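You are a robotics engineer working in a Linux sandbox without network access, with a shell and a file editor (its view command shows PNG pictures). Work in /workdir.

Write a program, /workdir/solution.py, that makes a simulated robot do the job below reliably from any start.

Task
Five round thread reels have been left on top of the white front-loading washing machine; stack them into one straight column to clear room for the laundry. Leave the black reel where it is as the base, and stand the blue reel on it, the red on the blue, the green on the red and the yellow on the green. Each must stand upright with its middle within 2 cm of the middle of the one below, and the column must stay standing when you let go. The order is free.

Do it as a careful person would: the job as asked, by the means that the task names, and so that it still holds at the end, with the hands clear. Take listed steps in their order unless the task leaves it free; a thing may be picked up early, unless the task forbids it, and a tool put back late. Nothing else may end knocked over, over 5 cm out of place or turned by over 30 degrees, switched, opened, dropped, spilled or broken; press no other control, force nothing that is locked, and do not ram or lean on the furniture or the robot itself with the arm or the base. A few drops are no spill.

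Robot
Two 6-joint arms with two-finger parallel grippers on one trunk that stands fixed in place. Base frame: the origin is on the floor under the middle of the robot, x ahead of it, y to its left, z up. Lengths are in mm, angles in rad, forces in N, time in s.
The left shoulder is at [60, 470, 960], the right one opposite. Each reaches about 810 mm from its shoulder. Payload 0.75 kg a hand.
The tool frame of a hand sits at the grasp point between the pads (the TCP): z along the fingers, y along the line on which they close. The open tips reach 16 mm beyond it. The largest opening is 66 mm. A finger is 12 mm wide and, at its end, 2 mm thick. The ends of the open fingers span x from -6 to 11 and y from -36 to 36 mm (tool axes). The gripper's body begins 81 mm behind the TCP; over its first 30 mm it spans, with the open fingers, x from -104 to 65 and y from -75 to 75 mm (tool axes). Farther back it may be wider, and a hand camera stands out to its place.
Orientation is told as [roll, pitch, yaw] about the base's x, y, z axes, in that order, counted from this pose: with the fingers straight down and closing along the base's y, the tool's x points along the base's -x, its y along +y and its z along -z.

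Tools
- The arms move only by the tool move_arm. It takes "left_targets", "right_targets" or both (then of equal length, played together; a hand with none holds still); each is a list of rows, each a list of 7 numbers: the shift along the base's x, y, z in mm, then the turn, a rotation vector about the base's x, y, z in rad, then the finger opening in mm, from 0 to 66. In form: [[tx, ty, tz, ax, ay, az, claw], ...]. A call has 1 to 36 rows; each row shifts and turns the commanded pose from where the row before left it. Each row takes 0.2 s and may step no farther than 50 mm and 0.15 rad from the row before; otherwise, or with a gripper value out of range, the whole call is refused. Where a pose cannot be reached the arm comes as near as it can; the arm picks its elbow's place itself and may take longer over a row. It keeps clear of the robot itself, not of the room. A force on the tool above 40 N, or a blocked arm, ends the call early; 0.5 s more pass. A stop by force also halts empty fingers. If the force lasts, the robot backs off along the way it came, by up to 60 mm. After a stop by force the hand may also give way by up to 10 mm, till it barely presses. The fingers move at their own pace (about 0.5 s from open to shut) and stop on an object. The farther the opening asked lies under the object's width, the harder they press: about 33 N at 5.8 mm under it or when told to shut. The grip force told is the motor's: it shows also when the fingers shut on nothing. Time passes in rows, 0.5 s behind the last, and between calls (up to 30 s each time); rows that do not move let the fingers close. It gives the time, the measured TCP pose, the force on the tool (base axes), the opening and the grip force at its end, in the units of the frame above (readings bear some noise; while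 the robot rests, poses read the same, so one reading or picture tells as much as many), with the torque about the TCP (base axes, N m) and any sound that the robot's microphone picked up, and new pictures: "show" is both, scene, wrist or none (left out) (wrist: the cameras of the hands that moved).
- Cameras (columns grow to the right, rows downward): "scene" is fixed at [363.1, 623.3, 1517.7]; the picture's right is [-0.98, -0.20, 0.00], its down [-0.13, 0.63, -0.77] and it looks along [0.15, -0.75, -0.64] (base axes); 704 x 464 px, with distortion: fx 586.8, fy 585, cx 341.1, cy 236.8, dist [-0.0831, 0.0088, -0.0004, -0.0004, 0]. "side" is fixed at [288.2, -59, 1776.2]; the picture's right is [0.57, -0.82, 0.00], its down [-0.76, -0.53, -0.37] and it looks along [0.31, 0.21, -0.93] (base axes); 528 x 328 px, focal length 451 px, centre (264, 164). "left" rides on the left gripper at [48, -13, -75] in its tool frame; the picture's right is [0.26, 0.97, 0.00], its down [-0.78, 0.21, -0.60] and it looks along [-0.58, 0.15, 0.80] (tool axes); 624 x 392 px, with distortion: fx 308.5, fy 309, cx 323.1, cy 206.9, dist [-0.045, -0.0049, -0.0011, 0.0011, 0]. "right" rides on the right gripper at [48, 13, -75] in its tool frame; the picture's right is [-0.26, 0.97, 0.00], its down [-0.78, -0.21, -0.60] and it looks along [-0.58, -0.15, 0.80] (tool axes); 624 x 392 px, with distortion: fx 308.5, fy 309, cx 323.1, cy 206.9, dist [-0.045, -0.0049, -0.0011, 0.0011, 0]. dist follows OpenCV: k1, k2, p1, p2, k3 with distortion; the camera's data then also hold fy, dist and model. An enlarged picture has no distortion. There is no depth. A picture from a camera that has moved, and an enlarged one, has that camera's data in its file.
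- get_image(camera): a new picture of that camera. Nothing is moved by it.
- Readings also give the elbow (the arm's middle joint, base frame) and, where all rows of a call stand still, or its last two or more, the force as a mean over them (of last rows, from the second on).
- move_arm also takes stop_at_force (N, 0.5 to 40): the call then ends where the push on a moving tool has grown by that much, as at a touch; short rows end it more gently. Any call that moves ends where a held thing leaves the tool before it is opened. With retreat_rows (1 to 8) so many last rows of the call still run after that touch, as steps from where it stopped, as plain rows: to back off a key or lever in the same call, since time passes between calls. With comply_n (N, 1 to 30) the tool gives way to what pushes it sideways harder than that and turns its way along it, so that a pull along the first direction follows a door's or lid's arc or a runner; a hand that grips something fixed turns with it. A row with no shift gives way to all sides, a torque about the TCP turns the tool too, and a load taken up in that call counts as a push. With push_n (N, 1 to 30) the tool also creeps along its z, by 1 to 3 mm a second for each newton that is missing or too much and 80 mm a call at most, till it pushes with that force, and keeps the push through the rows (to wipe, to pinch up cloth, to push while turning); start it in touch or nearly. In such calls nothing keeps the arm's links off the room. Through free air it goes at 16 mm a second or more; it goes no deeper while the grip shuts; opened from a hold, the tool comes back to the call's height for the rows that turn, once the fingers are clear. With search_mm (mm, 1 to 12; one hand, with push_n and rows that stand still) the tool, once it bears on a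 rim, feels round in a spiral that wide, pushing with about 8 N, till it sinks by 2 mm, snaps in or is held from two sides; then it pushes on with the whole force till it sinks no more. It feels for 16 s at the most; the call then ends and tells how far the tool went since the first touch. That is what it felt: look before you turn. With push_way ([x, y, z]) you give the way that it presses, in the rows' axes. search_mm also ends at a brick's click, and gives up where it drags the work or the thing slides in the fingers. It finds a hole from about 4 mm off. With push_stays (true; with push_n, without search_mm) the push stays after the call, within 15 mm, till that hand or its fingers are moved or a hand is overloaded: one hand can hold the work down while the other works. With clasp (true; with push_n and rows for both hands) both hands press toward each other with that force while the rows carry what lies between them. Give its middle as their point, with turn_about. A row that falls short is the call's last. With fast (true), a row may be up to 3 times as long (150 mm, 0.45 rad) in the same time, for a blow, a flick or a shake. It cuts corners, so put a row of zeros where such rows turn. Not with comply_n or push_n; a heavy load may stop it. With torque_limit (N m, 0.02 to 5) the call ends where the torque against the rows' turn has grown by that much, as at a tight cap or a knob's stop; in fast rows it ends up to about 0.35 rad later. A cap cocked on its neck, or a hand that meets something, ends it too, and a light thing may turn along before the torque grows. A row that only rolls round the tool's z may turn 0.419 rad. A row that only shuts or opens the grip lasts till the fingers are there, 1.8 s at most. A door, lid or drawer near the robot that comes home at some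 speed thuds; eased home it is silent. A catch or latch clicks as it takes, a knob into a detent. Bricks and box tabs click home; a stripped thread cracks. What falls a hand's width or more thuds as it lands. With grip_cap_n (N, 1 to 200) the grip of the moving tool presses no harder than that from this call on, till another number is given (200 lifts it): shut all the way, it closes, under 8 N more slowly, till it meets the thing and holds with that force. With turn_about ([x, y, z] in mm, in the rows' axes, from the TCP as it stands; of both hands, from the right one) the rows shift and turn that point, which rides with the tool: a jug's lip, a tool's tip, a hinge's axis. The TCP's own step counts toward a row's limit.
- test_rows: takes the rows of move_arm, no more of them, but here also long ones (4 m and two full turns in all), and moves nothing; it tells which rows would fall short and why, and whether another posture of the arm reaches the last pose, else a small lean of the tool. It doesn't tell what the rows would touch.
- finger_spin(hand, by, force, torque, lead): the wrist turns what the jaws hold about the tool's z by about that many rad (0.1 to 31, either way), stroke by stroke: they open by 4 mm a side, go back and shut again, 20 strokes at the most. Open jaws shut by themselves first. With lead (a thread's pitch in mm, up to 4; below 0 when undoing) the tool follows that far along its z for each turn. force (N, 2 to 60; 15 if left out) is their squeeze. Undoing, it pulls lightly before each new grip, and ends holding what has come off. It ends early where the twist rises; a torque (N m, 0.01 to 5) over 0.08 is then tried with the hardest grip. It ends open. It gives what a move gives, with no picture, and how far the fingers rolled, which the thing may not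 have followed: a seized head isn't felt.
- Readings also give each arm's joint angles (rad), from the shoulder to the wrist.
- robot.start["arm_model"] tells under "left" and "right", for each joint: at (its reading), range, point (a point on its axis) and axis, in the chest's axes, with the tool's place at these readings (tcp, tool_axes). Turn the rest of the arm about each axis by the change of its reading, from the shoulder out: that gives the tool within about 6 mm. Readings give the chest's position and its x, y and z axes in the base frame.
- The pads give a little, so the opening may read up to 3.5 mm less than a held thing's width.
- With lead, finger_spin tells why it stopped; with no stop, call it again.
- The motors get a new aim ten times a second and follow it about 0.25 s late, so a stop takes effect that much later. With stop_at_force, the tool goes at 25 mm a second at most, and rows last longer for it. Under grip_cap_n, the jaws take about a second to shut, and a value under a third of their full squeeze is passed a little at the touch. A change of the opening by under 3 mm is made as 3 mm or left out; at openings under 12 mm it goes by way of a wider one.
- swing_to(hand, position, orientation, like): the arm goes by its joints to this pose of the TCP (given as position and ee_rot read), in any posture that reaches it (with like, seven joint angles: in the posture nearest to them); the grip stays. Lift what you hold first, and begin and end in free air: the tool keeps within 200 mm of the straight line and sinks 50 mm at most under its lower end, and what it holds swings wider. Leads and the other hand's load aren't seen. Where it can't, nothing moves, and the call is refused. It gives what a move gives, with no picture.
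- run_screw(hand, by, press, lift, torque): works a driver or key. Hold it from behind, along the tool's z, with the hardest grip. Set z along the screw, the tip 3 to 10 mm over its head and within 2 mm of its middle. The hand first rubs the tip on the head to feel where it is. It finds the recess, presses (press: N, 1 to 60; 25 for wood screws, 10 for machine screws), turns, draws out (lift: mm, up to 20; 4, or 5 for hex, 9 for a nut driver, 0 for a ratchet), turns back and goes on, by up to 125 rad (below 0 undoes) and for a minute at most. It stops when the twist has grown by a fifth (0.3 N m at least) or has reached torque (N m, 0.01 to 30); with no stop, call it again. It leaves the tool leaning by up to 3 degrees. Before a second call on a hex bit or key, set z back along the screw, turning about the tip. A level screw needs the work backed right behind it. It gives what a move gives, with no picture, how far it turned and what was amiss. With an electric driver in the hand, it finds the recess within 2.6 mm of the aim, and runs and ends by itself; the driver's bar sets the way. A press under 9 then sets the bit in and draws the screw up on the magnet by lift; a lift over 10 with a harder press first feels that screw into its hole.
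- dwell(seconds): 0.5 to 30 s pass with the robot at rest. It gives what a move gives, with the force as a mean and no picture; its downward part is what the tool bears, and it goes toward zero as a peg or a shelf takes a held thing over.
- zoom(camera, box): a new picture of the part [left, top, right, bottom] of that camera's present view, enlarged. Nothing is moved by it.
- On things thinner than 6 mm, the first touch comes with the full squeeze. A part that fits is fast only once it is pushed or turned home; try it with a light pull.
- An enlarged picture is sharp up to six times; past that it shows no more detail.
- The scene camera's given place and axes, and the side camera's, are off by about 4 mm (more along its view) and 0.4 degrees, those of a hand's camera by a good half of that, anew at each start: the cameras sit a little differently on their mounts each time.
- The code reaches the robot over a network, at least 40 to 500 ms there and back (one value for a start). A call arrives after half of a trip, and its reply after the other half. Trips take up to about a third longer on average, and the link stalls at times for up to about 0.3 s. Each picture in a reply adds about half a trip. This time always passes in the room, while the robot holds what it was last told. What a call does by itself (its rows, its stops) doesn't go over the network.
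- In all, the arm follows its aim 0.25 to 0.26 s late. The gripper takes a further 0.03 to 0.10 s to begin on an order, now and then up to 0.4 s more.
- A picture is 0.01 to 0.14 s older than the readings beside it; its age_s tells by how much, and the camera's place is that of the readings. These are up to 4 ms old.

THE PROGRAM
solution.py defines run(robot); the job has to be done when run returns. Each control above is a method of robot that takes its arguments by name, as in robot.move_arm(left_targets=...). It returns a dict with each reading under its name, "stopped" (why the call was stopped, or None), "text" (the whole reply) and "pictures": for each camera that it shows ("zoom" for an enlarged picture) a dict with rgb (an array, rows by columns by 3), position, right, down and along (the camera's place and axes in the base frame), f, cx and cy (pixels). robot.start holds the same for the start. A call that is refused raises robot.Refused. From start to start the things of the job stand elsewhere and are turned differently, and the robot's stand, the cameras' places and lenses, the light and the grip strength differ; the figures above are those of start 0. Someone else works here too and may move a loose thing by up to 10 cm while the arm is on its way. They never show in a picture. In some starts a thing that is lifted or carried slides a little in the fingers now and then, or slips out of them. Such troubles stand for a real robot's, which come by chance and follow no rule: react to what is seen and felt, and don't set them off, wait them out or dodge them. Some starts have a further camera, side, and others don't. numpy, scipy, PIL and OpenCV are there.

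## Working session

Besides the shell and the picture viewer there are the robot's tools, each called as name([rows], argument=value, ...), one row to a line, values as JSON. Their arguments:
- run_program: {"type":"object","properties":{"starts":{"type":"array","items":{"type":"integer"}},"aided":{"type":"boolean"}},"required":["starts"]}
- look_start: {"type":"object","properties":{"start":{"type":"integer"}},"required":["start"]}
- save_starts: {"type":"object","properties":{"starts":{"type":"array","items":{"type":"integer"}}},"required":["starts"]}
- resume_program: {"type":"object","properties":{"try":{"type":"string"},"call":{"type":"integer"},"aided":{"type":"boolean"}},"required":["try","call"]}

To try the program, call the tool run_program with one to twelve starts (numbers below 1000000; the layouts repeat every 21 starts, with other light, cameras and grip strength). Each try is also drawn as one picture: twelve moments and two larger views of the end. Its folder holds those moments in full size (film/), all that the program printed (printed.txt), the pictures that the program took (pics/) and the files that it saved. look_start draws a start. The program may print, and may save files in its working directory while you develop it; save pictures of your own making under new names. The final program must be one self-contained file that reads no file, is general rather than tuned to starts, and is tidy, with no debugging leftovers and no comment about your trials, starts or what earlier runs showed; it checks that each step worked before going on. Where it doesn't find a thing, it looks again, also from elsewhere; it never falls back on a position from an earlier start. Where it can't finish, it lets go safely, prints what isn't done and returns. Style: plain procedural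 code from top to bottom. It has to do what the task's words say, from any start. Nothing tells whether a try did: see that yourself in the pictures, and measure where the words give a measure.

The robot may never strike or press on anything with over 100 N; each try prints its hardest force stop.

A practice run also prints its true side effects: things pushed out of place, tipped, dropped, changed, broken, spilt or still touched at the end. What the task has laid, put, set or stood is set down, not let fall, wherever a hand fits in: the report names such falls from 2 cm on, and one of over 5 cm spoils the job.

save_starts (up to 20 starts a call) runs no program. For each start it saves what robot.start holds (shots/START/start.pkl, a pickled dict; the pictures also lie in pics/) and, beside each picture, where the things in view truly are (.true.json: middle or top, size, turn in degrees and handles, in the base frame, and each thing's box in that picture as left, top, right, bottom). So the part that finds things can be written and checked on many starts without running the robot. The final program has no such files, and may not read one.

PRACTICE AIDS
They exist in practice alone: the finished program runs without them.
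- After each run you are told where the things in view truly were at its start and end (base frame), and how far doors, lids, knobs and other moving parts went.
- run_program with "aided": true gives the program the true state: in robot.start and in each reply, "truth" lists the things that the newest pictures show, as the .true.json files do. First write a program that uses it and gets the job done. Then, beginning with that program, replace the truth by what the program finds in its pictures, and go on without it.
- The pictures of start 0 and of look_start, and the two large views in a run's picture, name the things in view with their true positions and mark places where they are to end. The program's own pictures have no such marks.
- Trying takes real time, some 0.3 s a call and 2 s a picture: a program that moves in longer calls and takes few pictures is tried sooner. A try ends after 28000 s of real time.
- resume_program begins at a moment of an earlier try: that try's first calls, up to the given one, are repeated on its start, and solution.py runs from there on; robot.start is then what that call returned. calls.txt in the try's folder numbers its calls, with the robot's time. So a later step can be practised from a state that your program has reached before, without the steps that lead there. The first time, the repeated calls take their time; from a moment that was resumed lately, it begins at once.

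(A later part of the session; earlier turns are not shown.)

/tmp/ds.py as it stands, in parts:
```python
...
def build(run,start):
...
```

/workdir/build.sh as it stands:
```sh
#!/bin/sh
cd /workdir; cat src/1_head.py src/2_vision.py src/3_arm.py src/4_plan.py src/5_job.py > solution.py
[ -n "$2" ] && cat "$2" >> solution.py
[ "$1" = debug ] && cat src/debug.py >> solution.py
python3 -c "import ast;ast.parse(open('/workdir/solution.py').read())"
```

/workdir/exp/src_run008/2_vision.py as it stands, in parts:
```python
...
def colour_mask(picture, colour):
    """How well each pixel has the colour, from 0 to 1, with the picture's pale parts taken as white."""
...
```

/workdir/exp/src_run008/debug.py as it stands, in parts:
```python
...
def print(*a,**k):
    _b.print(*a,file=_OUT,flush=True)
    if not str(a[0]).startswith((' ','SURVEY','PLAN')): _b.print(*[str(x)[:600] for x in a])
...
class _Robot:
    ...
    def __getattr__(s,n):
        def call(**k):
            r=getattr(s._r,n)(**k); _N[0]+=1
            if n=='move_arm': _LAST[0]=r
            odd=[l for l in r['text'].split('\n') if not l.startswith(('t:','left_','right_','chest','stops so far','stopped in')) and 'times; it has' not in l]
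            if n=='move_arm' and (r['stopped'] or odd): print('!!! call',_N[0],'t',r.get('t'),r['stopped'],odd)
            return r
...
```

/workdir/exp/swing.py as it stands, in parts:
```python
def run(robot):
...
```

run_program(starts=[1,14])

```text
start 1: the program ran to its end; ended at 419 s after 151 calls; force stops 0; side effects: none; picture: runs/009_start1/film.png
truly, at the start (base frame, mm): thread reel middle [540.0, 211.0, 877.0], turned -92.0 degrees; thread reel middle [603.0, 50.0, 877.0], turned 122.0 degrees; thread reel middle [559.0, -60.0, 877.0], turned -93.0 degrees; thread reel middle [652.0, 199.0, 877.0], turned 152.0 degrees; thread reel middle [664.0, -45.0, 877.0], turned 5.0 degrees; cork middle [480.0, -130.0, 865.0], turned -90.0 degrees; washing machine program dial middle [372.0, -25.0, 776.0], turned to 0.0 degrees (shut 0.0, open 315.0); washing machine power button middle [380.0, -180.0, 760.0], slid to -0.0 (shut 0.0, open 2.0); washing machine start button middle [380.0, -285.0, 760.0], slid to -0.0 (shut 0.0, open 2.0); washing machine soap drawer middle [463.0, 155.0, 770.0], slid to 0.0 (shut 0.0, open 200.0)
truly, at the end (base frame, mm): thread reel middle [540.0, 211.0, 877.0], turned -92.0 degrees; thread reel middle [603.0, 50.0, 877.0], turned 122.0 degrees; thread reel middle [559.0, -60.0, 877.0], turned -93.0 degrees; thread reel middle [652.0, 199.0, 877.0], turned 152.0 degrees; thread reel middle [664.0, -45.0, 877.0], turned 5.0 degrees; cork middle [480.0, -130.0, 865.0], turned -90.0 degrees; washing machine program dial middle [372.0, -25.0, 776.0], turned to 0.0 degrees (shut 0.0, open 315.0); washing machine power button middle [380.0, -180.0, 760.0], slid to -0.0 (shut 0.0, open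 2.0); washing machine start button middle [380.0, -285.0, 760.0], slid to -0.0 (shut 0.0, open 2.0); washing machine soap drawer middle [463.0, 155.0, 770.0], slid to 0.0 (shut 0.0, open 200.0)
truly, parts that move: washing machine program dial turns from 0 (shut) to 315 (open) degrees: 0 at the start, 0 to 0 on the way, 0 at the end; washing machine power button slides from 0 (shut) to 2 (open) mm: -0 at the start, -0 to -0 on the way, -0 at the end; washing machine start button slides from 0 (shut) to 2 (open) mm: -0 at the start, -0 to -0 on the way, -0 at the end; washing machine soap drawer slides from 0 (shut) to 200 (open) mm: 0 at the start, 0 to 0 on the way, 0 at the end
t 344.6 None ["right joints allow a turn about the tool's z of: [3.142, -2.967]"]
!!! call 126 t 347.7 None ["right joints allow a turn about the tool's z of: [3.142, -2.793]"]
!!! call 127 t 351.6 None ["right joints allow a turn about the tool's z of: [3.142, -2.793]"]
!!! call 128 t 353.1 None ["right joints allow a turn about the tool's z of: [3.142, -2.967]"]
!!! call 129 t 361.0 None ["right joints allow a turn about the tool's z of: [3.316, -2.793]"]
!!! call 130 t 365.4 None ["right joints allow a turn about the tool's z of: [3.316, -2.618]"]
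!!! call 131 t 367.3 None ["right joints allow a turn about the tool's z of: [3.316, -2.618]"]
!!! call 132 t 368.8 None ["right joints allow a turn about the tool's z of: [3.316, -2.618]"]
!!! call 133 t 371.1 None ["right joints allow a turn about the tool's z of: [3.316, -2.618]"]
!!! call 134 t 373.2 None ["right joints allow a turn about the tool's z of: [3.316, -2.618]"]
!!! call 135 t 375.9 None ["right joints allow a turn about the tool's z of: [4.014, -1.92]"]
!!! call 136 t 377.2 None ["right joints allow a turn about the tool's z of: [4.014, -1.92]"]
!!! call 137 t 378.9 None ["right joints allow a turn about the tool's z of: [4.014, -1.92]"]
!!! call 138 t 380.4 None ["right joints allow a turn about the tool's z of: [4.014, -1.92]"]
!!! call 139 t 382.0 None ["right joints allow a turn about the tool's z of: [4.014, -1.92]"]
!!! call 140 t 385.3 None ["right joints allow a turn about the tool's z of: [3.665, -2.443]"]
!!! call 141 t 387.6 None ["right joints allow a turn about the tool's z of: [3.665, -2.443]"]
!!! call 142 t 390.0 None ["right joints allow a turn about the tool's z of: [3.665, -2.269]"]
!!! call 143 t 393.1 None ["right joints allow a turn about the tool's z of: [3.665, -2.443]"]
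!!! call 144 t 396.2 None ["right joints allow a turn about the tool's z of: [3.665, -2.443]"]
!!! call 145 t 402.3 None ["right joints allow a turn about the tool's z of: [3.491, -2.443]"]
!!! call 146 t 404.4 None ["right joints allow a turn about the tool's z of: [3.491, -2.443]"]
!!! call 147 t 406.6 None ["right joints allow a turn about the tool's z of: [3.491, -2.443]"]
!!! call 148 t 409.1 None ["right joints allow a turn about the tool's z of: [3.491, -2.443]"]
!!! call 149 t 411.6 None ["right joints allow a turn about the tool's z of: [3.491, -2.443]"]
!!! call 150 t 418.3 None ["right joints allow a turn about the tool's z of: [1.92, -4.014]"]
419.2 [276.5, -88.6, 1070.2] [0.0, 0.002, 0.004]

start 14: the program ran to its end; ended at 419 s after 152 calls; force stops 0; side effects: none; picture: runs/009_start14/film.png
truly, at the start (base frame, mm): thread reel middle [535.0, 143.0, 877.0], turned -48.0 degrees; thread reel middle [599.0, -97.0, 877.0], turned -9.0 degrees; thread reel middle [525.0, -164.0, 877.0], turned -137.0 degrees; thread reel middle [659.0, 135.0, 877.0], turned -11.0 degrees; thread reel middle [664.0, -128.0, 877.0], turned 58.0 degrees; cork middle [480.0, -214.0, 865.0], turned -90.0 degrees; washing machine program dial middle [372.0, -25.0, 776.0], turned to 0.0 degrees (shut 0.0, open 315.0); washing machine power button middle [380.0, -180.0, 760.0], slid to -0.0 (shut 0.0, open 2.0)
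truly, at the end (base frame, mm): thread reel middle [535.0, 143.0, 877.0], turned -48.0 degrees; thread reel middle [599.0, -97.0, 877.0], turned -9.0 degrees; thread reel middle [525.0, -164.0, 877.0], turned -137.0 degrees; thread reel middle [659.0, 135.0, 877.0], turned -11.0 degrees; thread reel middle [664.0, -128.0, 877.0], turned 58.0 degrees; cork middle [480.0, -214.0, 865.0], turned -90.0 degrees; washing machine program dial middle [372.0, -25.0, 776.0], turned to 0.0 degrees (shut 0.0, open 315.0); washing machine power button middle [380.0, -180.0, 760.0], slid to -0.0 (shut 0.0, open 2.0); washing machine soap drawer middle [463.0, 156.0, 770.0], slid to 0.0 (shut 0.0, open 200.0)
truly, parts that move: washing machine program dial turns from 0 (shut) to 315 (open) degrees: 0 at the start, 0 to 0 on the way, 0 at the end; washing machine power button slides from 0 (shut) to 2 (open) mm: -0 at the start, -0 to -0 on the way, -0 at the end; washing machine soap drawer slides from 0 (shut) to 200 (open) mm: 0 at the start, 0 to 0 on the way, 0 at the end; spin dryer power switch turns from 0 (shut) to 60 (open) degrees: -0 at the start, -0 to -0 on the way, -0 at the end; spin dryer lid turns from 0 (shut) to 92 (open) degrees: -0 at the start, -0 to -0 on the way, -0 at the end
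5.4 None ["right joints allow a turn about the tool's z of: [3.142, -2.793]"]
!!! call 127 t 348.4 None ["right joints allow a turn about the tool's z of: [3.142, -2.967]"]
!!! call 128 t 351.8 None ["right joints allow a turn about the tool's z of: [3.142, -2.793]"]
!!! call 129 t 353.7 None ["right joints allow a turn about the tool's z of: [3.142, -2.793]"]
!!! call 130 t 361.5 None ["right joints allow a turn about the tool's z of: [3.316, -2.793]"]
!!! call 131 t 365.7 None ["right joints allow a turn about the tool's z of: [3.316, -2.618]"]
!!! call 132 t 367.6 None ["right joints allow a turn about the tool's z of: [3.316, -2.618]"]
!!! call 133 t 369.6 None ["right joints allow a turn about the tool's z of: [3.316, -2.618]"]
!!! call 134 t 372.1 None ["right joints allow a turn about the tool's z of: [3.316, -2.618]"]
!!! call 135 t 374.1 None ["right joints allow a turn about the tool's z of: [3.316, -2.618]"]
!!! call 136 t 376.7 None ["right joints allow a turn about the tool's z of: [4.014, -1.92]"]
!!! call 137 t 377.9 None ["right joints allow a turn about the tool's z of: [4.014, -1.92]"]
!!! call 138 t 379.4 None ["right joints allow a turn about the tool's z of: [4.014, -1.92]"]
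!!! call 139 t 380.8 None ["right joints allow a turn about the tool's z of: [4.014, -1.92]"]
!!! call 140 t 382.3 None ["right joints allow a turn about the tool's z of: [4.014, -1.92]"]
!!! call 141 t 385.5 None ["right joints allow a turn about the tool's z of: [3.665, -2.443]"]
!!! call 142 t 387.7 None ["right joints allow a turn about the tool's z of: [3.665, -2.443]"]
!!! call 143 t 390.0 None ["right joints allow a turn about the tool's z of: [3.665, -2.269]"]
!!! call 144 t 392.8 None ["right joints allow a turn about the tool's z of: [3.665, -2.443]"]
!!! call 145 t 396.0 None ["right joints allow a turn about the tool's z of: [3.665, -2.443]"]
!!! call 146 t 402.1 None ["right joints allow a turn about the tool's z of: [3.491, -2.443]"]
!!! call 147 t 403.5 None ["right joints allow a turn about the tool's z of: [3.491, -2.443]"]
!!! call 148 t 405.7 None ["right joints allow a turn about the tool's z of: [3.491, -2.618]"]
!!! call 149 t 408.2 None ["right joints allow a turn about the tool's z of: [3.491, -2.443]"]
!!! call 150 t 410.6 None ["right joints allow a turn about the tool's z of: [3.491, -2.443]"]
!!! call 151 t 417.6 None ["right joints allow a turn about the tool's z of: [1.92, -4.014]"]
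418.5 [272.6, -100.8, 1077.2] [-0.004, 0.007, 0.003]
```

```bash
cd /workdir && sed -i "s/and 'times; it has' not in l/and 'times; it has' not in l and 'joints allow a turn' not in l/" src/debug.py && grep -v '^      move\|^!!!' runs/009_start1/log.txt | cut -c1-900; grep '^      move' runs/009_start1/log.txt | sed -n '1,40p' | cut -c1-200; ./build.sh; cat > /tmp/l3.py <<'E'
import sys,pickle,re,numpy as np
sys.path.insert(0,'/workdir')
import solution as S
np.set_printoptions(suppress=True,precision=1,linewidth=220)
for s in (1,14):
  L=np.load(f'/workdir/runs/009_start{s}/log.npy')
  for left in (1,0):
    A=L[L[:,0]==left][:-1]
    cmd,q,b=A[:,3:9],A[:,9:15],A[:,15:21]
    e=(cmd-q)*1e3; d=q-b
    way=A[:,31:37]
    print(s,left,len(A))
    for j in range(6):
        m=np.abs(d[:,j])>0.002
        X=np.c_[np.ones(len(A)),way[:,j]]
        c=np.linalg.lstsq(X[m],e[m,j],rcond=None)[0]; r=e[m,j]-X[m]@c
        X2=np.c_[X,np.cos(q[:,1])-np.cos(q[:,1]).mean(),np.cos(q[:,2]-q[:,1])-np.cos(q[:,2]-q[:,1]).mean(),np.clip(d[:,j],-.05,.05)*20]
        c2=np.linalg.lstsq(X2[m],e[m,j],rcond=None)[0]; r2=e[m,j]-X2[m]@c2
        print('  j',j,'n',m.sum(),'bias,half',c,'res %.1f'%r.std(),'|',c2,'res %.1f'%r2.std(),'stuck',(~m).sum())
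E
python3 /tmp/l3.py
```

```text
[305.5, 179.9, 1126.7] ['t: 0.9', 'left_position: [306.6, 178.9, 1122.5]', 'left_ee_rot: [0.009, 0.005, 0.0]', 'left_ft_force: [5.9, -5.7, 8.9]', 'left_ft_torque: [0.2, 0.26, 0.0]', 'left_opening: 65.9', 'left_grip_force: 0.1', 'left_joint angles: [0.869, 0.108, 0.0, 1.225, -0.002, 1.819, 0.867]', 'left_elbow: [119.0, 399.9, 1252.0]']
208.8 [306.2, 180.4, 1127.6] [-0.003, 0.0, -0.003]
[276.3, -89.3, 1071.6] ['t: 209.7', 'right_position: [275.9, -88.4, 1064.4]', 'right_ee_rot: [-0.016, 0.005, 0.002]', 'right_ft_force: [4.7, 9.0, 7.3]', 'right_ft_torque: [-0.33, 0.21, 0.0]', 'right_opening: 65.9', 'right_grip_force: 0.1', 'right_joint angles: [1.056, 0.293, 0.0, 1.164, -0.002, 1.702, 1.054]', 'right_elbow: [130.9, -344.9, 1230.0]']
419.2 [276.5, -88.6, 1070.2] [0.0, 0.002, 0.004]
      move l 1 by [ 258.4 -128.8  -96.2] err [ -0.4   1.2 -20.8] [1.2 1.6 0.1] lead [ -2.  22. -14.   5.   2.  -0.] band [ 7. 40. 14.  7.] q [ 1.1  0.7  0.4 -0.8] F 7 t 5.2
      move l 1 by [ 3.4 -1.  19.3] err [ 0.6 -0.9 -2.5] [ 0.4  0.1 -0.1] lead [ -1.  27. -10.   9.   2.  -9.] band [ 7. 44. 10.  7.] q [ 1.1  0.7  0.4 -0.8] F 8 t 6.9
      move l 1 by [-7.5 -0.5  4. ] err [ 1.2 -1.1  0.4] [ 0.1 -0.1  0.1] lead [ -1.  33.  -2.  10.  -3. -12.] band [ 7. 44. 17.  7.] q [ 1.1  0.7  0.4 -0.8] F 15 t 9.1
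      move l 1 by [1.3 8.8 4.6] err [-0.9  1.  -1. ] [0.1 0.  0.1] lead [ -0.  30. -10.   2.  -2.  -2.] band [ 7. 44. 17.  7.] q [ 1.1  0.7  0.4 -0.8] F 17 t 11.2
      move l 1 by [-11.3 -16.9  -4.9] err [-0.  -0.3  6.6] [-0.6 -0.6 -0.2] lead [ -1.  24. -11.  -4.   6.   2.] band [ 7. 50. 17.  7.] q [ 1.1  0.7  0.4 -0.9] F 6 t 13.7
      move l 1 by [ 32.4 -34.3  25.4] err [ 0.   0.9 -8.4] [0.8 1.1 0.3] lead [ -1.  33.  -9.  14.  -7. -13.] band [ 7. 50. 17.  7.] q [ 0.7  0.9  0.6 -1. ] F 26 t 19.8
      move l 1 by [-2.6 -9.1  9.3] err [ 0.2 -2.7  0.8] [-0.6 -0.3  0.1] lead [ 2. 40.  2.  5. -6.  1.] band [ 7. 50. 17.  7.] q [ 0.7  0.9  0.6 -1. ] F 9 t 22.1
      move l 1 by [ 2.9  4.8 -5.1] err [-0.3  1.9  9.4] [-0.3 -0.7  0.1] lead [ 1. 31.  1. -1. -7.  1.] band [ 7. 41. 17.  7.] q [ 0.7  0.9  0.6 -1. ] F 15 t 24.1
      move l 1 by [-0.6 -0.5 -6.5] err [-0.3  0.  -5.1] [ 0.5  0.4 -0.2] lead [ 1. 32. -5.  6. -7. -7.] band [ 7. 40. 17.  7.] q [ 0.7  0.9  0.6 -1. ] F 13 t 25.4
      move l 1 by [1.1 4.9 3.1] err [ 0.5 -1.2 -1.7] [-0.3 -0.1 -0. ] lead [ 1. 35. -6. -4.  0.  7.] band [ 7. 42. 17.  7.] q [ 0.8  0.9  0.6 -1. ] F 20 t 27.7
      move l 1 by [-136.4   41.5   30.9] err [-1.1  1.3  2.6] [-0.1 -0.1 -0.5] lead [ -0.  25. -13.   3.   4.  -4.] band [ 7. 42. 17.  7.] q [ 1.1  0.5  0.9 -0.7] F 17 t 34.4
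      move l 1 by [-5.1 -2.9 -2.4] err [ 0.4  1.1 -1.2] [ 0.3  0.4 -0.1] lead [ -4.  26. -12.  13.   0. -14.] band [ 7. 42. 17.  5.] q [ 1.1  0.5  0.9 -0.7] F 7 t 35.7
      move l 1 by [ 7.2 -4.4 -4.6] err [ 0.4 -1.   3.7] [-0.6 -0.7  0.5] lead [ -0.  25. -10.  -3.   4.   5.] band [ 7. 42. 15.  5.] q [ 1.   0.5  0.9 -0.8] F 5 t 37.9
      move l 1 by [-0.8  3.5  3.1] err [ 0.6 -0.1  3. ] [-0.2  0.2  0.2] lead [-1. 26.  4.  3. -7.  3.] band [ 7. 43. 15.  5.] q [ 1.   0.5  1.  -0.7] F 9 t 39.2
      move l 1 by [ 2.2 -5.8 -3. ] err [-1.3 -0.2 -2.4] [ 0.4 -0.1 -0.4] lead [ 0. 25. -6.  1. -1. -1.] band [ 6. 45. 15.  5.] q [ 1.   0.5  1.  -0.7] F 4 t 41.3
      move l 1 by [ 87.8 -76.5 -69.6] err [ 1.5  1.6 -6.4] [0.6 0.3 0.4] lead [-1. 34. -6. -2. -7.  2.] band [ 5. 45. 15.  5.] q [ 0.8  1.   0.6 -1.2] F 22 t 47.0
      move l 1 by [ 1.9 -4.8  6.4] err [-0.4 -3.2  5.6] [-0.6 -0.4 -0.6] lead [-1. 33.  5.  5.  2. -7.] band [ 5. 45. 15.  5.] q [ 0.8  1.   0.6 -1.2] F 6 t 49.1
      move l 1 by [-0.8  8.8 -1.2] err [ 0.2  1.  -3.5] [0.2 0.5 0.3] lead [ -2.  35.   4.  14.  -2. -12.] band [ 5. 46. 14.  5.] q [ 0.8  1.   0.6 -1.2] F 17 t 51.5
      move l 1 by [-1.1 -3.8 -2.2] err [-0.2 -0.1 -3.3] [ 0.2 -0.   0. ] lead [-1. 37. -1.  2. -1.  0.] band [ 5. 44. 14.  5.] q [ 0.8  1.   0.6 -1.2] F 15 t 53.4
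      move l 1 by [  4.2 -10.7   3.9] err [ 0.4 -0.2  2.5] [-0.3 -0.3 -0.1] lead [-2. 35. -1. -2.  5.  4.] band [ 5. 44. 14.  5.] q [ 0.7  1.   0.6 -1.1] F 11 t 56.6
      move l 1 by [45.  53.  12.5] err [-2.5 -0.1 -4.3] [ 0.8  0.4 -0.1] lead [  1.  34.  -6. -10.  -3.   8.] band [ 5. 44. 10.  5.] q [ 0.8  0.   0.4 -0. ] F 22 t 60.9
      move l 1 by [-5.1  8.9  3.7] err [ 0.5 -0.8  5.4] [-0.4 -0.3 -0.2] lead [ 0. 32.  3.  5. -6. -9.] band [ 5. 44. 10.  5.] q [ 0.9  0.   0.3 -0. ] F 17 t 63.9
      move l 1 by [ 3.6 -7.3 -5.8] err [ 0.1  0.9 -3.3] [0.  0.2 0.1] lead [-1. 32. -3.  8. -1. -8.] band [ 6. 44. 15.  5.] q [ 0.9  0.   0.3 -0.1] F 10 t 66.4
      move l 1 by [ 7.6 -1.4  4.4] err [ 0.2  0.2 -1.2] [ 0.3 -0.1 -0.1] lead [ -1.  34.  -3.   5.  -2. -11.] band [ 6. 44. 15.  5.] q [ 0.8  0.   0.4 -0. ] F 13 t 68.9
      move l 1 by [-8.   2.  -4.1] err [-0.6  0.4 -5. ] [-0.   0.3 -0. ] lead [ -1.  34. -13.  11.   9. -14.] band [ 6. 45. 10.  5.] q [ 0.9  0.   0.3 -0. ] F 23 t 71.6
      move l 1 by [  3.  -12.1  52.5] err [-1.5 -0.9 -2.1] [0.6 0.3 0.3] lead [ 4. 38. -5. -7. -4.  2.] band [ 6. 42. 10.  5.] q [ 0.4 -0.2  0.8  0.3] F 33 t 76.3
      move l 1 by [ 4.4 -3.3 -0.4] err [0.8 0.7 9. ] [-0.9 -0.8 -0. ] lead [ 1. 27. -6.  3.  8. -6.] band [ 6. 42. 10.  5.] q [ 0.4 -0.2  0.8  0.3] F 11 t 79.0
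      move l 1 by [-5.5  6.2 -8.5] err [-0.3  1.1  5.5] [ 0.  -0.   0.1] lead [ 1. 26.  5. -4. -8.  2.] band [ 6. 41. 19.  5.] q [ 0.5 -0.2  0.8  0.3] F 16 t 82.4
      move l 1 by [ 3.4 -4.7 -7.7] err [ 0.9  0.2 -8.3] [0.4 0.7 0.2] lead [ 0. 32. -1. -6. -7.  7.] band [ 6. 36. 20.  5.] q [ 0.4 -0.2  0.8  0.3] F 24 t 84.9
      move l 1 by [ 12.5  60.6 -12.4] err [ 0.7  0.  -5.5] [ 0.1  0.1 -0.1] lead [-0. 36. -7. -1. -0. -3.] band [ 6. 36. 14.  5.] q [ 0.5 -0.7  0.9  0.9] F 27 t 88.0
      move l 1 by [ 6.6 -0.3  5.3] err [-1.6 -0.2  5.8] [-0.1 -0.3 -0.1] lead [ 1. 30. -6. -3. -5. -0.] band [ 6. 41. 13.  5.] q [ 0.4 -0.7  1.   0.8] F 16 t 91.2
      move l 1 by [-3.2 -1.6 -6.7] err [1.2 0.  2.7] [-0.4 -0.4 -0.1] lead [-1. 32. -1.  3. -4. -7.] band [ 6. 42. 17.  5.] q [ 0.5 -0.7  1.   0.9] F 21 t 93.5
      move l 1 by [-1.6  3.5 -7.4] err [ 0.   1.5 -0.9] [0.2 0.5 0.5] lead [-2. 28. -6. -5. -4.  6.] band [ 6. 42. 17.  5.] q [ 0.5 -0.7  0.9  0.9] F 22 t 95.8
      move l 1 by [ 2.  -5.9  1.5] err [ 0.4 -0.8 -1.8] [-0.  -0.1 -0.1] lead [-1. 31. -6. -2. -1.  0.] band [ 6. 40. 17.  5.] q [ 0.5 -0.7  0.9  0.9] F 23 t 98.5
      move l 1 by [-54.4  27.5  59.2] err [-1.1 -1.2 -1. ] [-0.1  0.1 -0.3] lead [-0. 30. -9.  5.  4. -6.] band [ 6. 40. 14.  5.] q [ 0.9  0.1  0.8 -0.1] F 19 t 105.2
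      move l 1 by [-0.1 -2.   2.2] err [0.2 1.2 0.9] [ 0.2 -0.   0.4] lead [ 0. 29. -8. -4. -2.  2.] band [ 6. 41. 12.  5.] q [ 0.9  0.1  0.8 -0.1] F 8 t 107.1
      move l 1 by [4.5 5.3 7.8] err [ 0.  -1.6  0.8] [ 0.  -0.1 -0.4] lead [ 1. 34.  2.  1. -7. -5.] band [ 6. 41. 12.  5.] q [ 0.8  0.   0.8 -0.1] F 19 t 109.2
      move l 1 by [ -2.5  -4.7 -11.3] err [-0.   0.5  0.6] [ 0.1 -0.2 -0.3] lead [ -0.  34.  -0.   6.  -3. -16.] band [ 7. 41. 10.  5.] q [ 0.9  0.1  0.8 -0.1] F 20 t 110.8
      move l 1 by [-1.4  3.  -0.1] err [-0.6  0.5  1. ] [-0.4  0.   0.5] lead [ 1. 31. -6. -1.  1. -0.] band [ 7. 38. 10.  5.] q [ 0.9  0.1  0.8 -0.1] F 18 t 112.7
      move l 1 by [ -73.8 -104.5   -1.2] err [0.1 2.  2.2] [-0.1  0.   0.3] lead [ -1.  25. -12.  -3.   2.   5.] band [ 7. 42. 10.  5.] q [ 0.7 -0.1  0.9  0.2] F 10 t 117.4
1 1 69
  j 0 n 61 bias,half [-0.5 -0.2] res 2.3 | [-0.4 -0.   3.5 -9.9  1.6] res 2.0 stuck 8
  j 1 n 67 bias,half [20.4 -4.4] res 14.3 | [  21.8   -2.4   -0.3 -270.8   16.6] res 10.2 stuck 2
  j 2 n 69 bias,half [-2.2 -2.1] res 7.5 | [-2.1 -1.1 22.2  8.9  5. ] res 6.0 stuck 0
  j 3 n 65 bias,half [1.3 0.8] res 5.7 | [  1.3   0.8  -0.1 -21.8   1.9] res 5.6 stuck 4
  j 4 n 65 bias,half [-0.7  2.3] res 5.0 | [ -2.2   0.4 -19.   66.7   0.6] res 4.3 stuck 4
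  j 5 n 68 bias,half [-2.9 -0.3] res 6.9 | [-2.9 -0.3  0.7 36.1  1.3] res 6.8 stuck 1
1 0 70
  j 0 n 56 bias,half [ 0.5 -0.2] res 2.1 | [ 0.5 -0.2 -2.2 25.8  1.6] res 1.8 stuck 14
  j 1 n 63 bias,half [19.8  0.3] res 15.9 | [  22.1    1.6   40.6 -164.    20.7] res 9.6 stuck 7
  j 2 n 68 bias,half [-4.7 -1.9] res 7.2 | [-4.7 -0.7 11.6 40.7  4.6] res 6.5 stuck 2
  j 3 n 64 bias,half [ 0.8 -0.1] res 7.0 | [  0.9  -0.4   9.1 -39.9  -0.5] res 6.9 stuck 6
  j 4 n 67 bias,half [-5.3  0.2] res 5.0 | [ -5.8  -0.7 -11.8 -91.6   0.2] res 4.4 stuck 3
  j 5 n 66 bias,half [1.3 0.5] res 7.6 | [  1.2   0.4  -6.4 -11.2  -0.3] res 7.6 stuck 4
14 1 69
  j 0 n 59 bias,half [-1.1 -0.4] res 2.1 | [ -1.   -0.3  -0.6 -29.1   0.7] res 2.1 stuck 10
  j 1 n 62 bias,half [17.7 -3. ] res 17.9 | [  19.3   -1.5   -4.5 -316.7   20.5] res 12.2 stuck 7
  j 2 n 66 bias,half [-10.3   0.4] res 9.0 | [  -9.7    1.3   -9.8 -136.7    5.4] res 7.8 stuck 3
  j 3 n 61 bias,half [-1.1  2.1] res 5.6 | [ -1.    2.2  -2.3 249.1   1. ] res 5.2 stuck 8
  j 4 n 65 bias,half [-2.4 -1. ] res 5.0 | [-2.2 -0.8  2.8 78.4 -1. ] res 4.9 stuck 4
  j 5 n 69 bias,half [-0.3  0.2] res 6.8 | [  -0.3    0.5   -8.2 -283.6   -0.1] res 6.4 stuck 0
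14 0 70
  j 0 n 61 bias,half [-0.3 -0. ] res 2.4 | [-0.3 -0.2 -3.4 33.7  1. ] res 2.2 stuck 9
  j 1 n 66 bias,half [20.2 -1.8] res 16.9 | [  21.8    0.9    6.1 -150.5   21.6] res 10.4 stuck 4
  j 2 n 63 bias,half [-2.7 -1.3] res 8.4 | [-2.6  0.2 -1.9 63.   6.5] res 7.0 stuck 7
  j 3 n 63 bias,half [3.3 1.8] res 7.2 | [  3.3   1.7   6.1 -58.7   0.8] res 7.0 stuck 7
  j 4 n 63 bias,half [-5.2  0.7] res 6.5 | [ -5.3   0.   -5.8 -96.5   1.1] res 6.2 stuck 7
  j 5 n 67 bias,half [-1.3  1.3] res 7.6 | [-1.3  1.3 -2.4 43.   0.7] res 7.5 stuck 3
```

```bash
cd /workdir && cat > /tmp/l3.py <<'E'
import sys,pickle,re,numpy as np
sys.path.insert(0,'/workdir')
np.set_printoptions(suppress=True,precision=1,linewidth=220)
import matplotlib; matplotlib.use('Agg'); import matplotlib.pyplot as plt
fig,ax=plt.subplots(2,3,figsize=(15,9))
for s in (1,14):
  L=np.load(f'/workdir/runs/009_start{s}/log.npy')
  for left in (1,0):
    A=L[L[:,0]==left]; way=A[1:,31:37]; A=A[:-1]
    cmd,q,b=A[:,3:9],A[:,9:15],A[:,15:21]
    e=(cmd-q)*1e3; d=q-b
    print(s,left,len(A))
    for j in range(6):
        m=np.abs(d[:,j])>0.002
        X=np.c_[np.ones(len(A)),way[:,j]]
        c=np.linalg.lstsq(X[m],e[m,j],rcond=None)[0]; r=e[m,j]-X[m]@c
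        X2=np.c_[X,np.cos(q[:,1])-np.cos(q[:,1]).mean(),np.cos(q[:,2]-q[:,1])-np.cos(q[:,2]-q[:,1]).mean(),np.clip(d[:,j],-.05,.05)*20]
        c2=np.linalg.lstsq(X2[m],e[m,j],rcond=None)[0]; r2=e[m,j]-X2[m]@c2
        print('  j',j,'n',m.sum(),'bias,half',c,'res %.1f'%r.std(),'|',c2,'res %.1f'%r2.std(),'stuck',(~m).sum())
        ax.flat[j].scatter(np.arcsinh(d[:,j]*200),e[:,j]-c[0],c=np.where(way[:,j]>0,'r','b'),s=9)
plt.tight_layout(); plt.savefig('/tmp/l3.png',dpi=70)
E
python3 /tmp/l3.py
```

```text
Traceback (most recent call last):
  File "/tmp/l3.py", line 4, in <module>
    import matplotlib; matplotlib.use('Agg'); import matplotlib.pyplot as plt
    ^^^^^^^^^^^^^^^^^
ModuleNotFoundError: No module named 'matplotlib'
```

```bash
cd /workdir && python3 - <<'E'
s=open('/tmp/l3.py').read()
s=s.replace("import matplotlib; matplotlib.use('Agg'); import matplotlib.pyplot as plt\nfig,ax=plt.subplots(2,3,figsize=(15,9))","import cv2; IM=np.full((6,300,360,3),255,np.uint8)")
s=s.replace("        ax.flat[j].scatter(np.arcsinh(d[:,j]*200),e[:,j]-c[0],c=np.where(way[:,j]>0,'r','b'),s=9)","""        for x,y,w in zip(np.arcsinh(d[:,j]*200),e[:,j]-c[0],way[:,j]): cv2.circle(IM[j],(int(180+x*30),int(150-y*(4 if j==1 else 8))),2,(0,0,255) if w>0 else (255,0,0),-1)
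        cv2.line(IM[j],(0,150),(360,150),(0,0,0)); cv2.line(IM[j],(180,0),(180,300),(0,0,0)); cv2.rectangle(IM[j],(0,0),(359,299),(0,0,0))""")
s=s.replace("plt.tight_layout(); plt.savefig('/tmp/l3.png',dpi=70)","cv2.imwrite('/tmp/l3.png',np.vstack([np.hstack(IM[:3]),np.hstack(IM[3:])]))")
open('/tmp/l3.py','w').write(s)
E
python3 /tmp/l3.py
```

```text
1 1 69
  j 0 n 61 bias,half [-0.4  1.2] res 1.9 | [-0.3  1.1  3.2 -5.3  0.1] res 1.9 stuck 8
  j 1 n 67 bias,half [23.4 13.4] res 7.0 | [23.5 14.6 -2.8  1.4 -2.5] res 6.9 stuck 2
  j 2 n 69 bias,half [-1.9  4.3] res 6.5 | [-1.9  4.5 21.6 11.7  0.1] res 5.8 stuck 0
  j 3 n 65 bias,half [1.1 2. ] res 5.4 | [  1.1   1.9   0.1 -44.2   0.5] res 5.4 stuck 4
  j 4 n 65 bias,half [0.8 4.2] res 4.4 | [ -0.4   2.7 -13.8  59.8  -0.2] res 4.0 stuck 4
  j 5 n 68 bias,half [-2.9  1.7] res 6.7 | [-2.9  1.6 -0.2 51.7  0.4] res 6.6 stuck 1
1 0 70
  j 0 n 56 bias,half [0.6 0.8] res 1.9 | [ 0.5  0.3 -1.9 23.3  1.2] res 1.8 stuck 14
  j 1 n 63 bias,half [21.4 14.4] res 7.0 | [  21.6   14.6   20.6 -136.2   -0.3] res 6.1 stuck 7
  j 2 n 68 bias,half [-4.7  3.9] res 6.4 | [-4.8  4.9 11.1 50.6 -1. ] res 6.2 stuck 2
  j 3 n 64 bias,half [0.6 0.9] res 6.9 | [  0.6   1.1   6.8 -44.3  -1. ] res 6.8 stuck 6
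  j 4 n 67 bias,half [-3.5  3. ] res 4.5 | [ -3.9   2.3  -8.6 -42.5  -0.7] res 4.2 stuck 3
  j 5 n 66 bias,half [1.3 0.3] res 7.6 | [ 1.2  0.3 -6.7 -8.3 -0.6] res 7.6 stuck 4
14 1 69
  j 0 n 59 bias,half [-1.1  0.9] res 2.0 | [ -1.1   1.1  -1.  -20.3  -0.7] res 1.9 stuck 10
  j 1 n 62 bias,half [19.3 16.8] res 7.0 | [ 19.2  19.7  -5.3 -84.5  -5.6] res 6.7 stuck 7
  j 2 n 66 bias,half [-10.   5.] res 7.5 | [ -10.1    7.7  -13.  -168.1   -4. ] res 7.2 stuck 3
  j 3 n 61 bias,half [-1.4  2.6] res 5.4 | [ -1.4   2.8  -1.1 183.2  -1.2] res 5.1 stuck 8
  j 4 n 65 bias,half [0.  2.1] res 4.9 | [ 1.3  3.6 11.4 67.8 -1.9] res 4.6 stuck 4
  j 5 n 69 bias,half [-0.3  0.6] res 6.7 | [  -0.3    0.9   -8.6 -273.8   -0.8] res 6.3 stuck 0
14 0 70
  j 0 n 61 bias,half [-0.2  0.8] res 2.2 | [-0.2  0.8 -2.7 29.4 -0.2] res 2.1 stuck 9
  j 1 n 66 bias,half [21.1 15.3] res 7.2 | [  20.9   15.8   -0.5 -155.6   -1.1] res 6.5 stuck 4
  j 2 n 63 bias,half [-2.8  5.2] res 6.8 | [-2.8  4.7 -2.9 71.   0.8] res 6.6 stuck 7
  j 3 n 63 bias,half [3.1 2.2] res 7.0 | [  3.1   2.5   3.4 -65.2  -1. ] res 6.9 stuck 7
  j 4 n 63 bias,half [-2.5  4.6] res 5.6 | [ -2.4   4.5   2.  -47.5  -0.6] res 5.5 stuck 7
  j 5 n 67 bias,half [-1.2  1.7] res 7.5 | [-1.1  2.  -0.  55.9 -0.6] res 7.4 stuck 3
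```

View /tmp/l3.png

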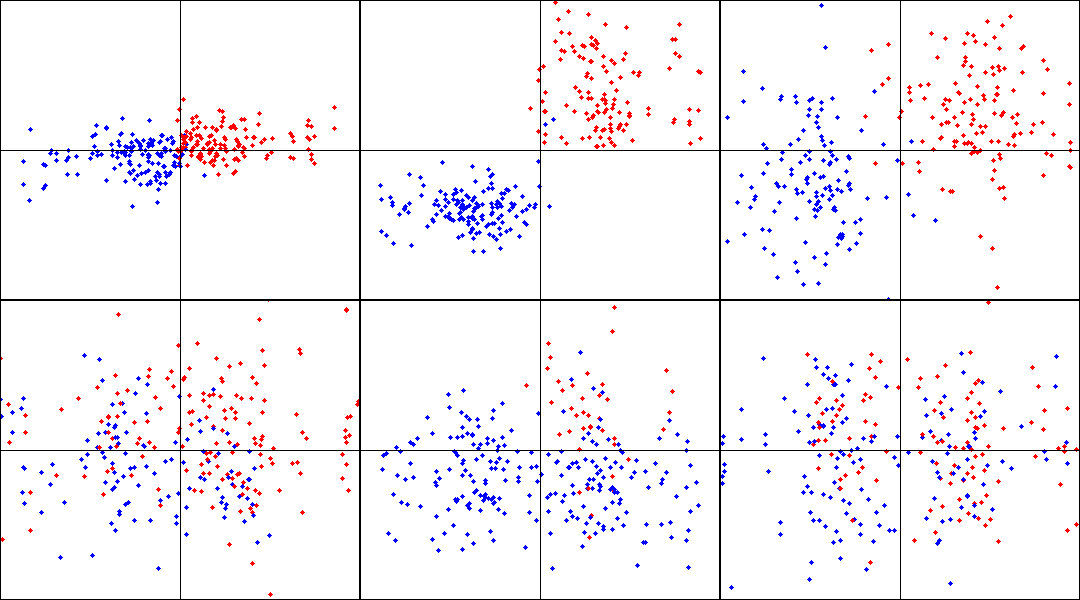

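```bash
cd /workdir && cat > /tmp/l4.py <<'E'
import sys,pickle,re,numpy as np
np.set_printoptions(suppress=True,precision=1,linewidth=220)
for s in (1,14):
  L=np.load(f'/workdir/runs/009_start{s}/log.npy')
  for left in (1,0):
    A=L[L[:,0]==left]; way=A[1:,31:37]; A=A[:-1]
    cmd,q,b,r=A[:,3:9],A[:,9:15],A[:,15:21],A[:,21:28]
    j=np.c_[-r[:,0],1.375-r[:,1],r[:,3]-0.197,-r[:,4],r[:,5],-r[:,6]]
    print(s,left,'ik-joint mean',((q-j)*1e3).mean(0),'sd',((q-j)*1e3).std(0))
    e=(cmd-j)*1e3
    for k in range(6):
        X=np.c_[np.ones(len(A)),way[:,k]]; c=np.linalg.lstsq(X,e[:,k],rcond=None)[0]; print('   ',k,c,'%.1f'%(e[:,k]-X@c).std(),end='')
    print()
    print(np.corrcoef((e-e.mean(0)).T).round(1)[3])
print(np.c_[e,way][:40])
E
python3 /tmp/l4.py
```

```text
1 1 ik-joint mean [-0.1 -0.8 -0.3  0.2 -0.2 -1. ] sd [0.6 1.  1.6 1.7 1.3 1.6]
    0 [-0.5  1.1] 2.0    1 [22.3 13.2] 7.2    2 [-2.2  4.4] 6.7    3 [1.  2.4] 5.5    4 [0.7 4.2] 4.6    5 [-3.7  1.8] 6.8
[-0.2  0.1  0.1  1.   0.  -0.8]
1 0 ik-joint mean [1425.5    0.4    1.2  555.3   -0.  -679.1] sd [ 167.2    0.8    1.3  978.4    1.3 1192.6]
    0 [1430.2   48.1] 160.5    1 [21.6 14. ] 6.7    2 [-3.4  3.8] 6.2    3 [505.7 221.4] 955.4    4 [-3.4  3.3] 4.4    5 [-597.6  312.8] 1152.8
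[-0.7  0.1 -0.   1.   0.1 -1. ]
14 1 ik-joint mean [-0.  -0.3  1.4  0.4 -1.  -1.2] sd [0.7 1.  1.6 2.4 1.5 2.5]
    0 [-1.1  0.8] 2.1    1 [19.5 16.1] 7.6    2 [-8.5  4.8] 7.7    3 [-0.6  2.8] 5.4    4 [-1.1  2.2] 5.2    5 [-1.4  1. ] 6.1
[-0.3  0.1  0.   1.   0.  -0.7]
14 0 ik-joint mean [1425.8    0.2    2.5  555.2   -1.5 -678.9] sd [ 167.4    1.     1.9  980.     1.7 1193.6]
    0 [1425.6   41.6] 163.1    1 [21.7 15.6] 7.5    2 [-0.7  5.3] 7.4    3 [501.1 252.4] 951.4    4 [-2.9  5.6] 5.7    5 [-588.9  356.3] 1144.4
[-0.7 -0.  -0.1  1.   0.3 -1. ]
[[ 1364.4     5.2    -1.7   249.    -12.2  -301.8    -1.     -1.     -1.      1.     -1.     -1. ]
 [ 1377.2    31.8    -0.7   254.4     1.3  -301.8     1.      1.      1.      1.     -1.     -1. ]
 [ 1378.2    48.    -17.3   225.3     1.7  -264.8     1.      1.     -1.     -1.      1.      1. ]
 [ 1351.5     9.9    -4.8   264.6   -15.2  -316.3    -1.     -1.     -1.      1.     -1.     -1. ]
 [ 1347.6    34.9    12.    280.4   -18.4  -334.6    -1.      1.      1.      1.     -1.     -1. ]
 [ 1459.8    49.     11.2  -683.8    -2.3  1032.5     1.      1.      1.     -1.      1.      1. ]
 [ 1417.5    44.4     2.9  -665.7     1.8  1010.5    -1.      1.      1.      1.      1.     -1. ]
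 [ 1452.4     6.3     5.6  -732.1    -7.1  1092.4     1.     -1.      1.     -1.     -1.      1. ]
 [ 1454.2    43.6     1.9  -717.2     1.   1068.6     1.      1.      1.      1.      1.     -1. ]
 [ 1463.7    46.1    -3.4  -723.     -1.9  1085.4     1.      1.      1.     -1.      1.      1. ]
 [ 1549.9     1.9    -8.9   517.5    -4.   -746.      1.     -1.     -1.      1.     -1.     -1. ]
 [ 1540.      2.5   -11.6   533.4    -4.4  -750.9    -1.     -1.     -1.      1.     -1.     -1. ]
 [ 1490.     27.5   -16.6   598.8     3.8  -830.4    -1.      1.      1.      1.     -1.     -1. ]
 [ 1576.4    25.8     5.8   532.1   -10.7  -748.8     1.      1.      1.      1.     -1.     -1. ]
 [ 1554.3     0.5   -10.6   533.3    -1.   -756.4    -1.     -1.     -1.      1.     -1.     -1. ]
 [ 1340.3    51.3     3.6  2793.5    -4.3 -3120.5    -1.      1.      1.      1.     -1.     -1. ]
 [ 1310.7    49.5    -0.4  2777.8     7.6 -3116.8    -1.      1.      1.     -1.      1.      1. ]
 [ 1354.4     7.1   -11.9  2723.2    -0.2 -3039.6     1.     -1.     -1.     -1.     -1.      1. ]
 [ 1346.4    46.5    -1.   2827.7    -1.5 -3156.4    -1.      1.      1.      1.     -1.     -1. ]
 [ 1335.2    -1.9   -22.7  2804.      6.5 -3148.6    -1.     -1.     -1.     -1.      1.      1. ]
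 [ 1262.8     7.4   -11.5  1319.3    -6.1 -1854.     -1.     -1.     -1.      1.     -1.     -1. ]
 [ 1223.4     6.4     2.4  1359.6    -5.6 -1907.9    -1.     -1.      1.      1.     -1.     -1. ]
 [ 1278.9     4.6    -6.5  1324.8     1.1 -1852.8     1.     -1.     -1.      1.     -1.     -1. ]
 [ 1263.6    40.6   -26.8  1285.4    15.2 -1792.7    -1.      1.     -1.     -1.      1.      1. ]
 [ 1281.3    -0.9    -7.4  1315.8    -1.3 -1835.9     1.     -1.      1.      1.     -1.     -1. ]
 [ 1671.2    27.4     0.1  -652.5    -9.9   769.8     1.      1.      1.     -1.     -1.      1. ]
 [ 1665.2     1.3    -9.3  -603.9    -9.    713.4    -1.     -1.     -1.     -1.     -1.      1. ]
 [ 1674.2    24.5    -3.7  -703.3    -5.9   805.3     1.      1.      1.     -1.     -1.      1. ]
 [ 1674.2     1.2    -7.5  -649.6    -2.4   761.6     1.     -1.     -1.     -1.     -1.      1. ]
 [ 1645.8    23.     -1.   -600.5    -9.8   711.3    -1.      1.      1.     -1.     -1.      1. ]
 [ 1658.      7.9    -0.9  -872.8   -15.9  1134.6     1.     -1.     -1.     -1.     -1.      1. ]
 [ 1667.3     0.6    -4.2  -904.6   -10.8  1178.1     1.     -1.     -1.     -1.     -1.      1. ]
 [ 1707.2    30.8     4.6  -948.4    -8.5  1248.2     1.      1.      1.     -1.     -1.      1. ]
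 [ 1639.3    49.7    -6.7  -872.7    -7.   1136.6    -1.      1.     -1.      1.      1.     -1. ]
 [ 1638.9     4.4    -6.2  -845.4    -4.8  1108.5    -1.     -1.     -1.     -1.     -1.      1. ]
 [ 1185.6     7.2     7.3  1072.     -5.9 -1453.5    -1.     -1.      1.      1.     -1.     -1. ]
 [ 1204.9     6.5    -6.   1066.5   -14.5 -1419.4     1.     -1.     -1.      1.     -1.     -1. ]
 [ 1167.7     7.8     0.2  1073.2    -9.1 -1442.     -1.     -1.     -1.      1.     -1.     -1. ]
 [ 1199.3    26.9     0.3  1080.9    -0.3 -1452.6     1.      1.      1.      1.     -1.     -1. ]
 [ 1172.6    28.7     4.6  1135.    -10.3 -1513.3    -1.      1.      1.      1.     -1.     -1. ]]
```

```bash
cd /workdir
ls /tmp/ds.pkl; python3 - <<'E'
import pickle,numpy as np,cv2
D=pickle.load(open('/tmp/ds.pkl','rb'))
idx=[31,98,142,170,176,190,257,298,307,337,367,290]
T=[]
for i in idx:
    im=cv2.resize(D[i]['pic']['rgb'][:,:,::-1],(468,294),interpolation=cv2.INTER_AREA); cv2.putText(im,'%d s%d %s %s'%(i,D[i]['start'],D[i].get('qh'),D[i].get('qr')),(3,18),0,0.6,(255,0,255),2); T.append(im)
cv2.imwrite('/tmp/m.png',np.vstack([np.hstack(T[i:i+3]) for i in range(0,12,3)]))
E
```

```text
/tmp/ds.pkl
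```

View /tmp/m.png

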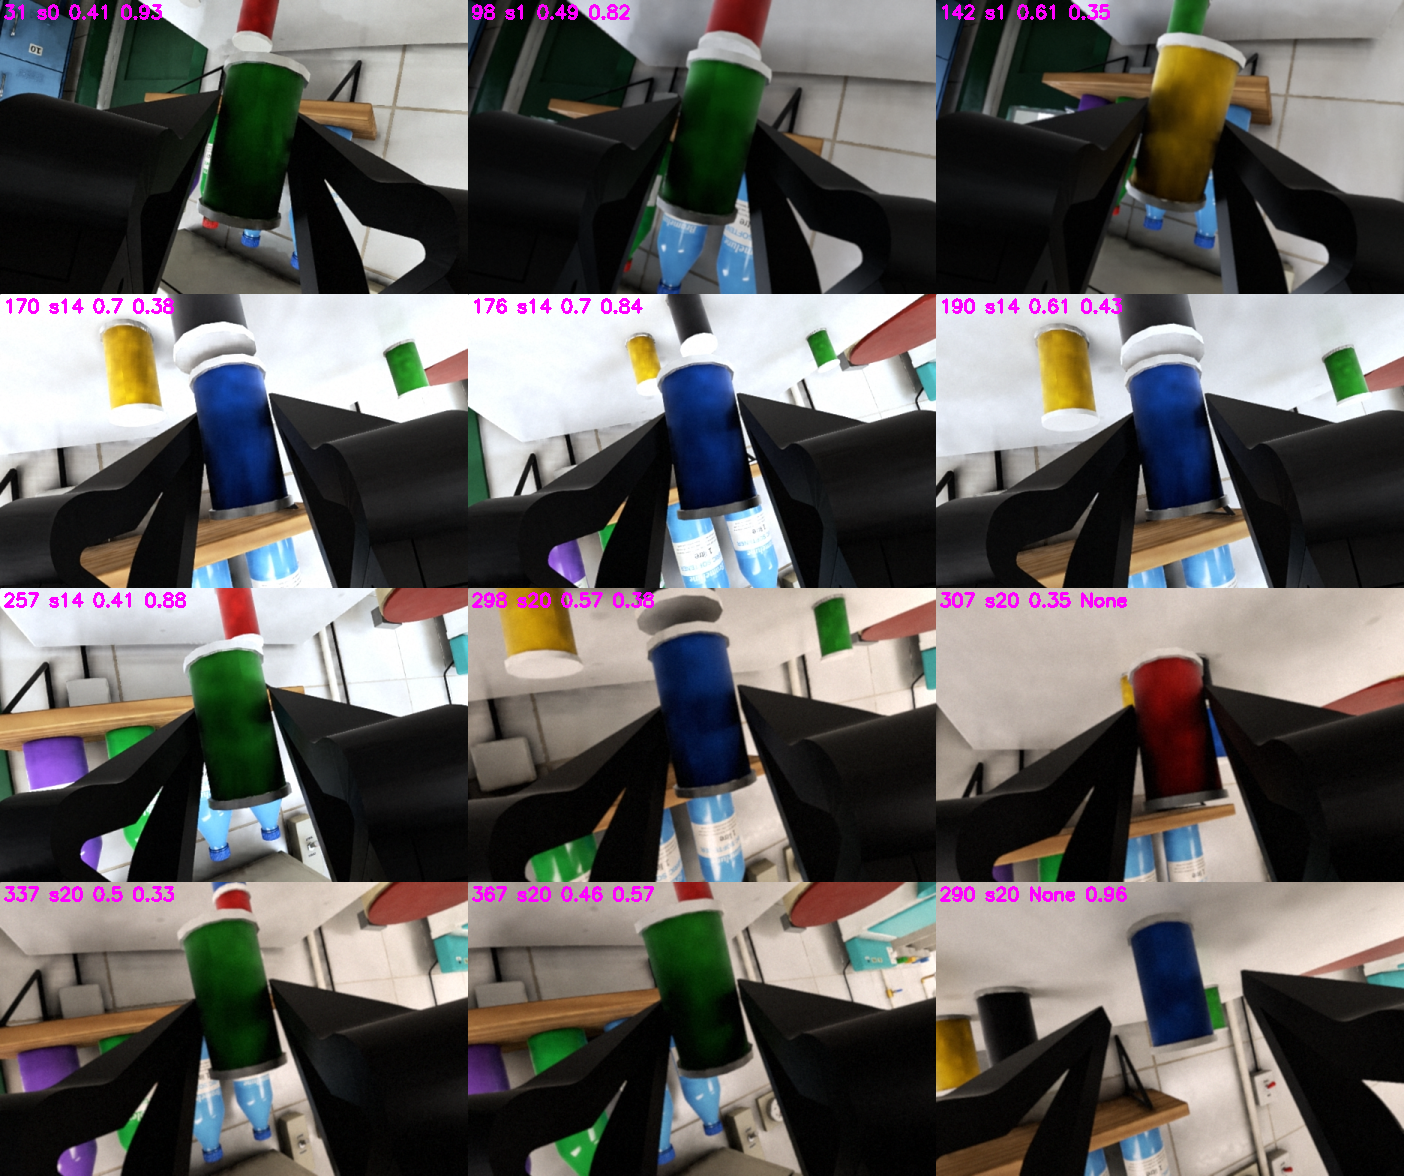

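```bash
cd /workdir && ./build.sh && python3 - <<'E'
import pickle,numpy as np,cv2,sys
sys.path.insert(0,'.'); import solution as S
D=pickle.load(open('/tmp/ds.pkl','rb'))
np.set_printoptions(linewidth=250)
im=D[170]['pic']['rgb']
print(im[15,222:340:5].min(1)); print(im[0:70:3,285].min(1)); print(im[15,222:340:5].max(1))
im=D[337]['pic']['rgb']; print(im[225:265:2,330].T)
im=D[142]['pic']['rgb']; print(im[240:290:2,305].T);  print(im[100,275:410:5].T)
T=[]
for i in (170,190,298,176):
    p=D[i]['pic']; m=S.colour_mask(p,'black')
    T.append(np.vstack([p['rgb'][:150,180:420,::-1],cv2.cvtColor((m[:150,180:420]*255).astype(np.uint8),cv2.COLOR_GRAY2BGR)]))
cv2.imwrite('/tmp/m.png',np.hstack(T))
E
```

```text
[252 166 117  91  71  65  54  47  42  44  42  43  44  45  53  55  68  76  91 119 174 222 224 225]
[ 51  51  53  55  49  47  43  44  46  41  39  37  30 255 253 255 255 238 241 236 233 233 226 208]
[255 170 121  94  73  67  57  50  45  47  45  47  47  48  56  61  71  80  95 127 182 228 234 237]
[[  3   6   9   6   7   7   7   2   4   4  25  85 100 101  95  94  96 170 244 210]
 [ 40  43  42  40  42  42  39  32  31  27  37  87  95  93  87  88  90 161 232 216]
 [  0   4   8   4   6   7   6   1   3   5  21  73  85  88  80  81  81 151 222 214]]
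[[ 52  52  53  49  46  44  43  41  41  39  38  33  31  89  83  49  50  54  55  51  63  69  65  62  53]
 [ 35  34  36  33  30  28  27  25  27  23  23  21  21  86  80  48  48  52  53  56  87  96  82  66  52]
 [  1   2   4   3   1   0   0   0   2   1   2   3  11  75  72  43  45  49  51  63 115 128 102  73  52]]
[[ 98  97  92 139 213 199 187 167 150 152 147 144 143 139 135 125 125 127 126 126 137 136 142 149 163 137 119]
 [ 68  67  64 121 196 174 158 136 118 118 112 107 106 103  98  90  90  93  93  92 102 101 105 114 130 113  99]
 [ 40  40  37  90 123  66  43  25  11   8   8   5   4   4   3   2   3   3   6   3   8  10  16  28  47  64  82]]
```

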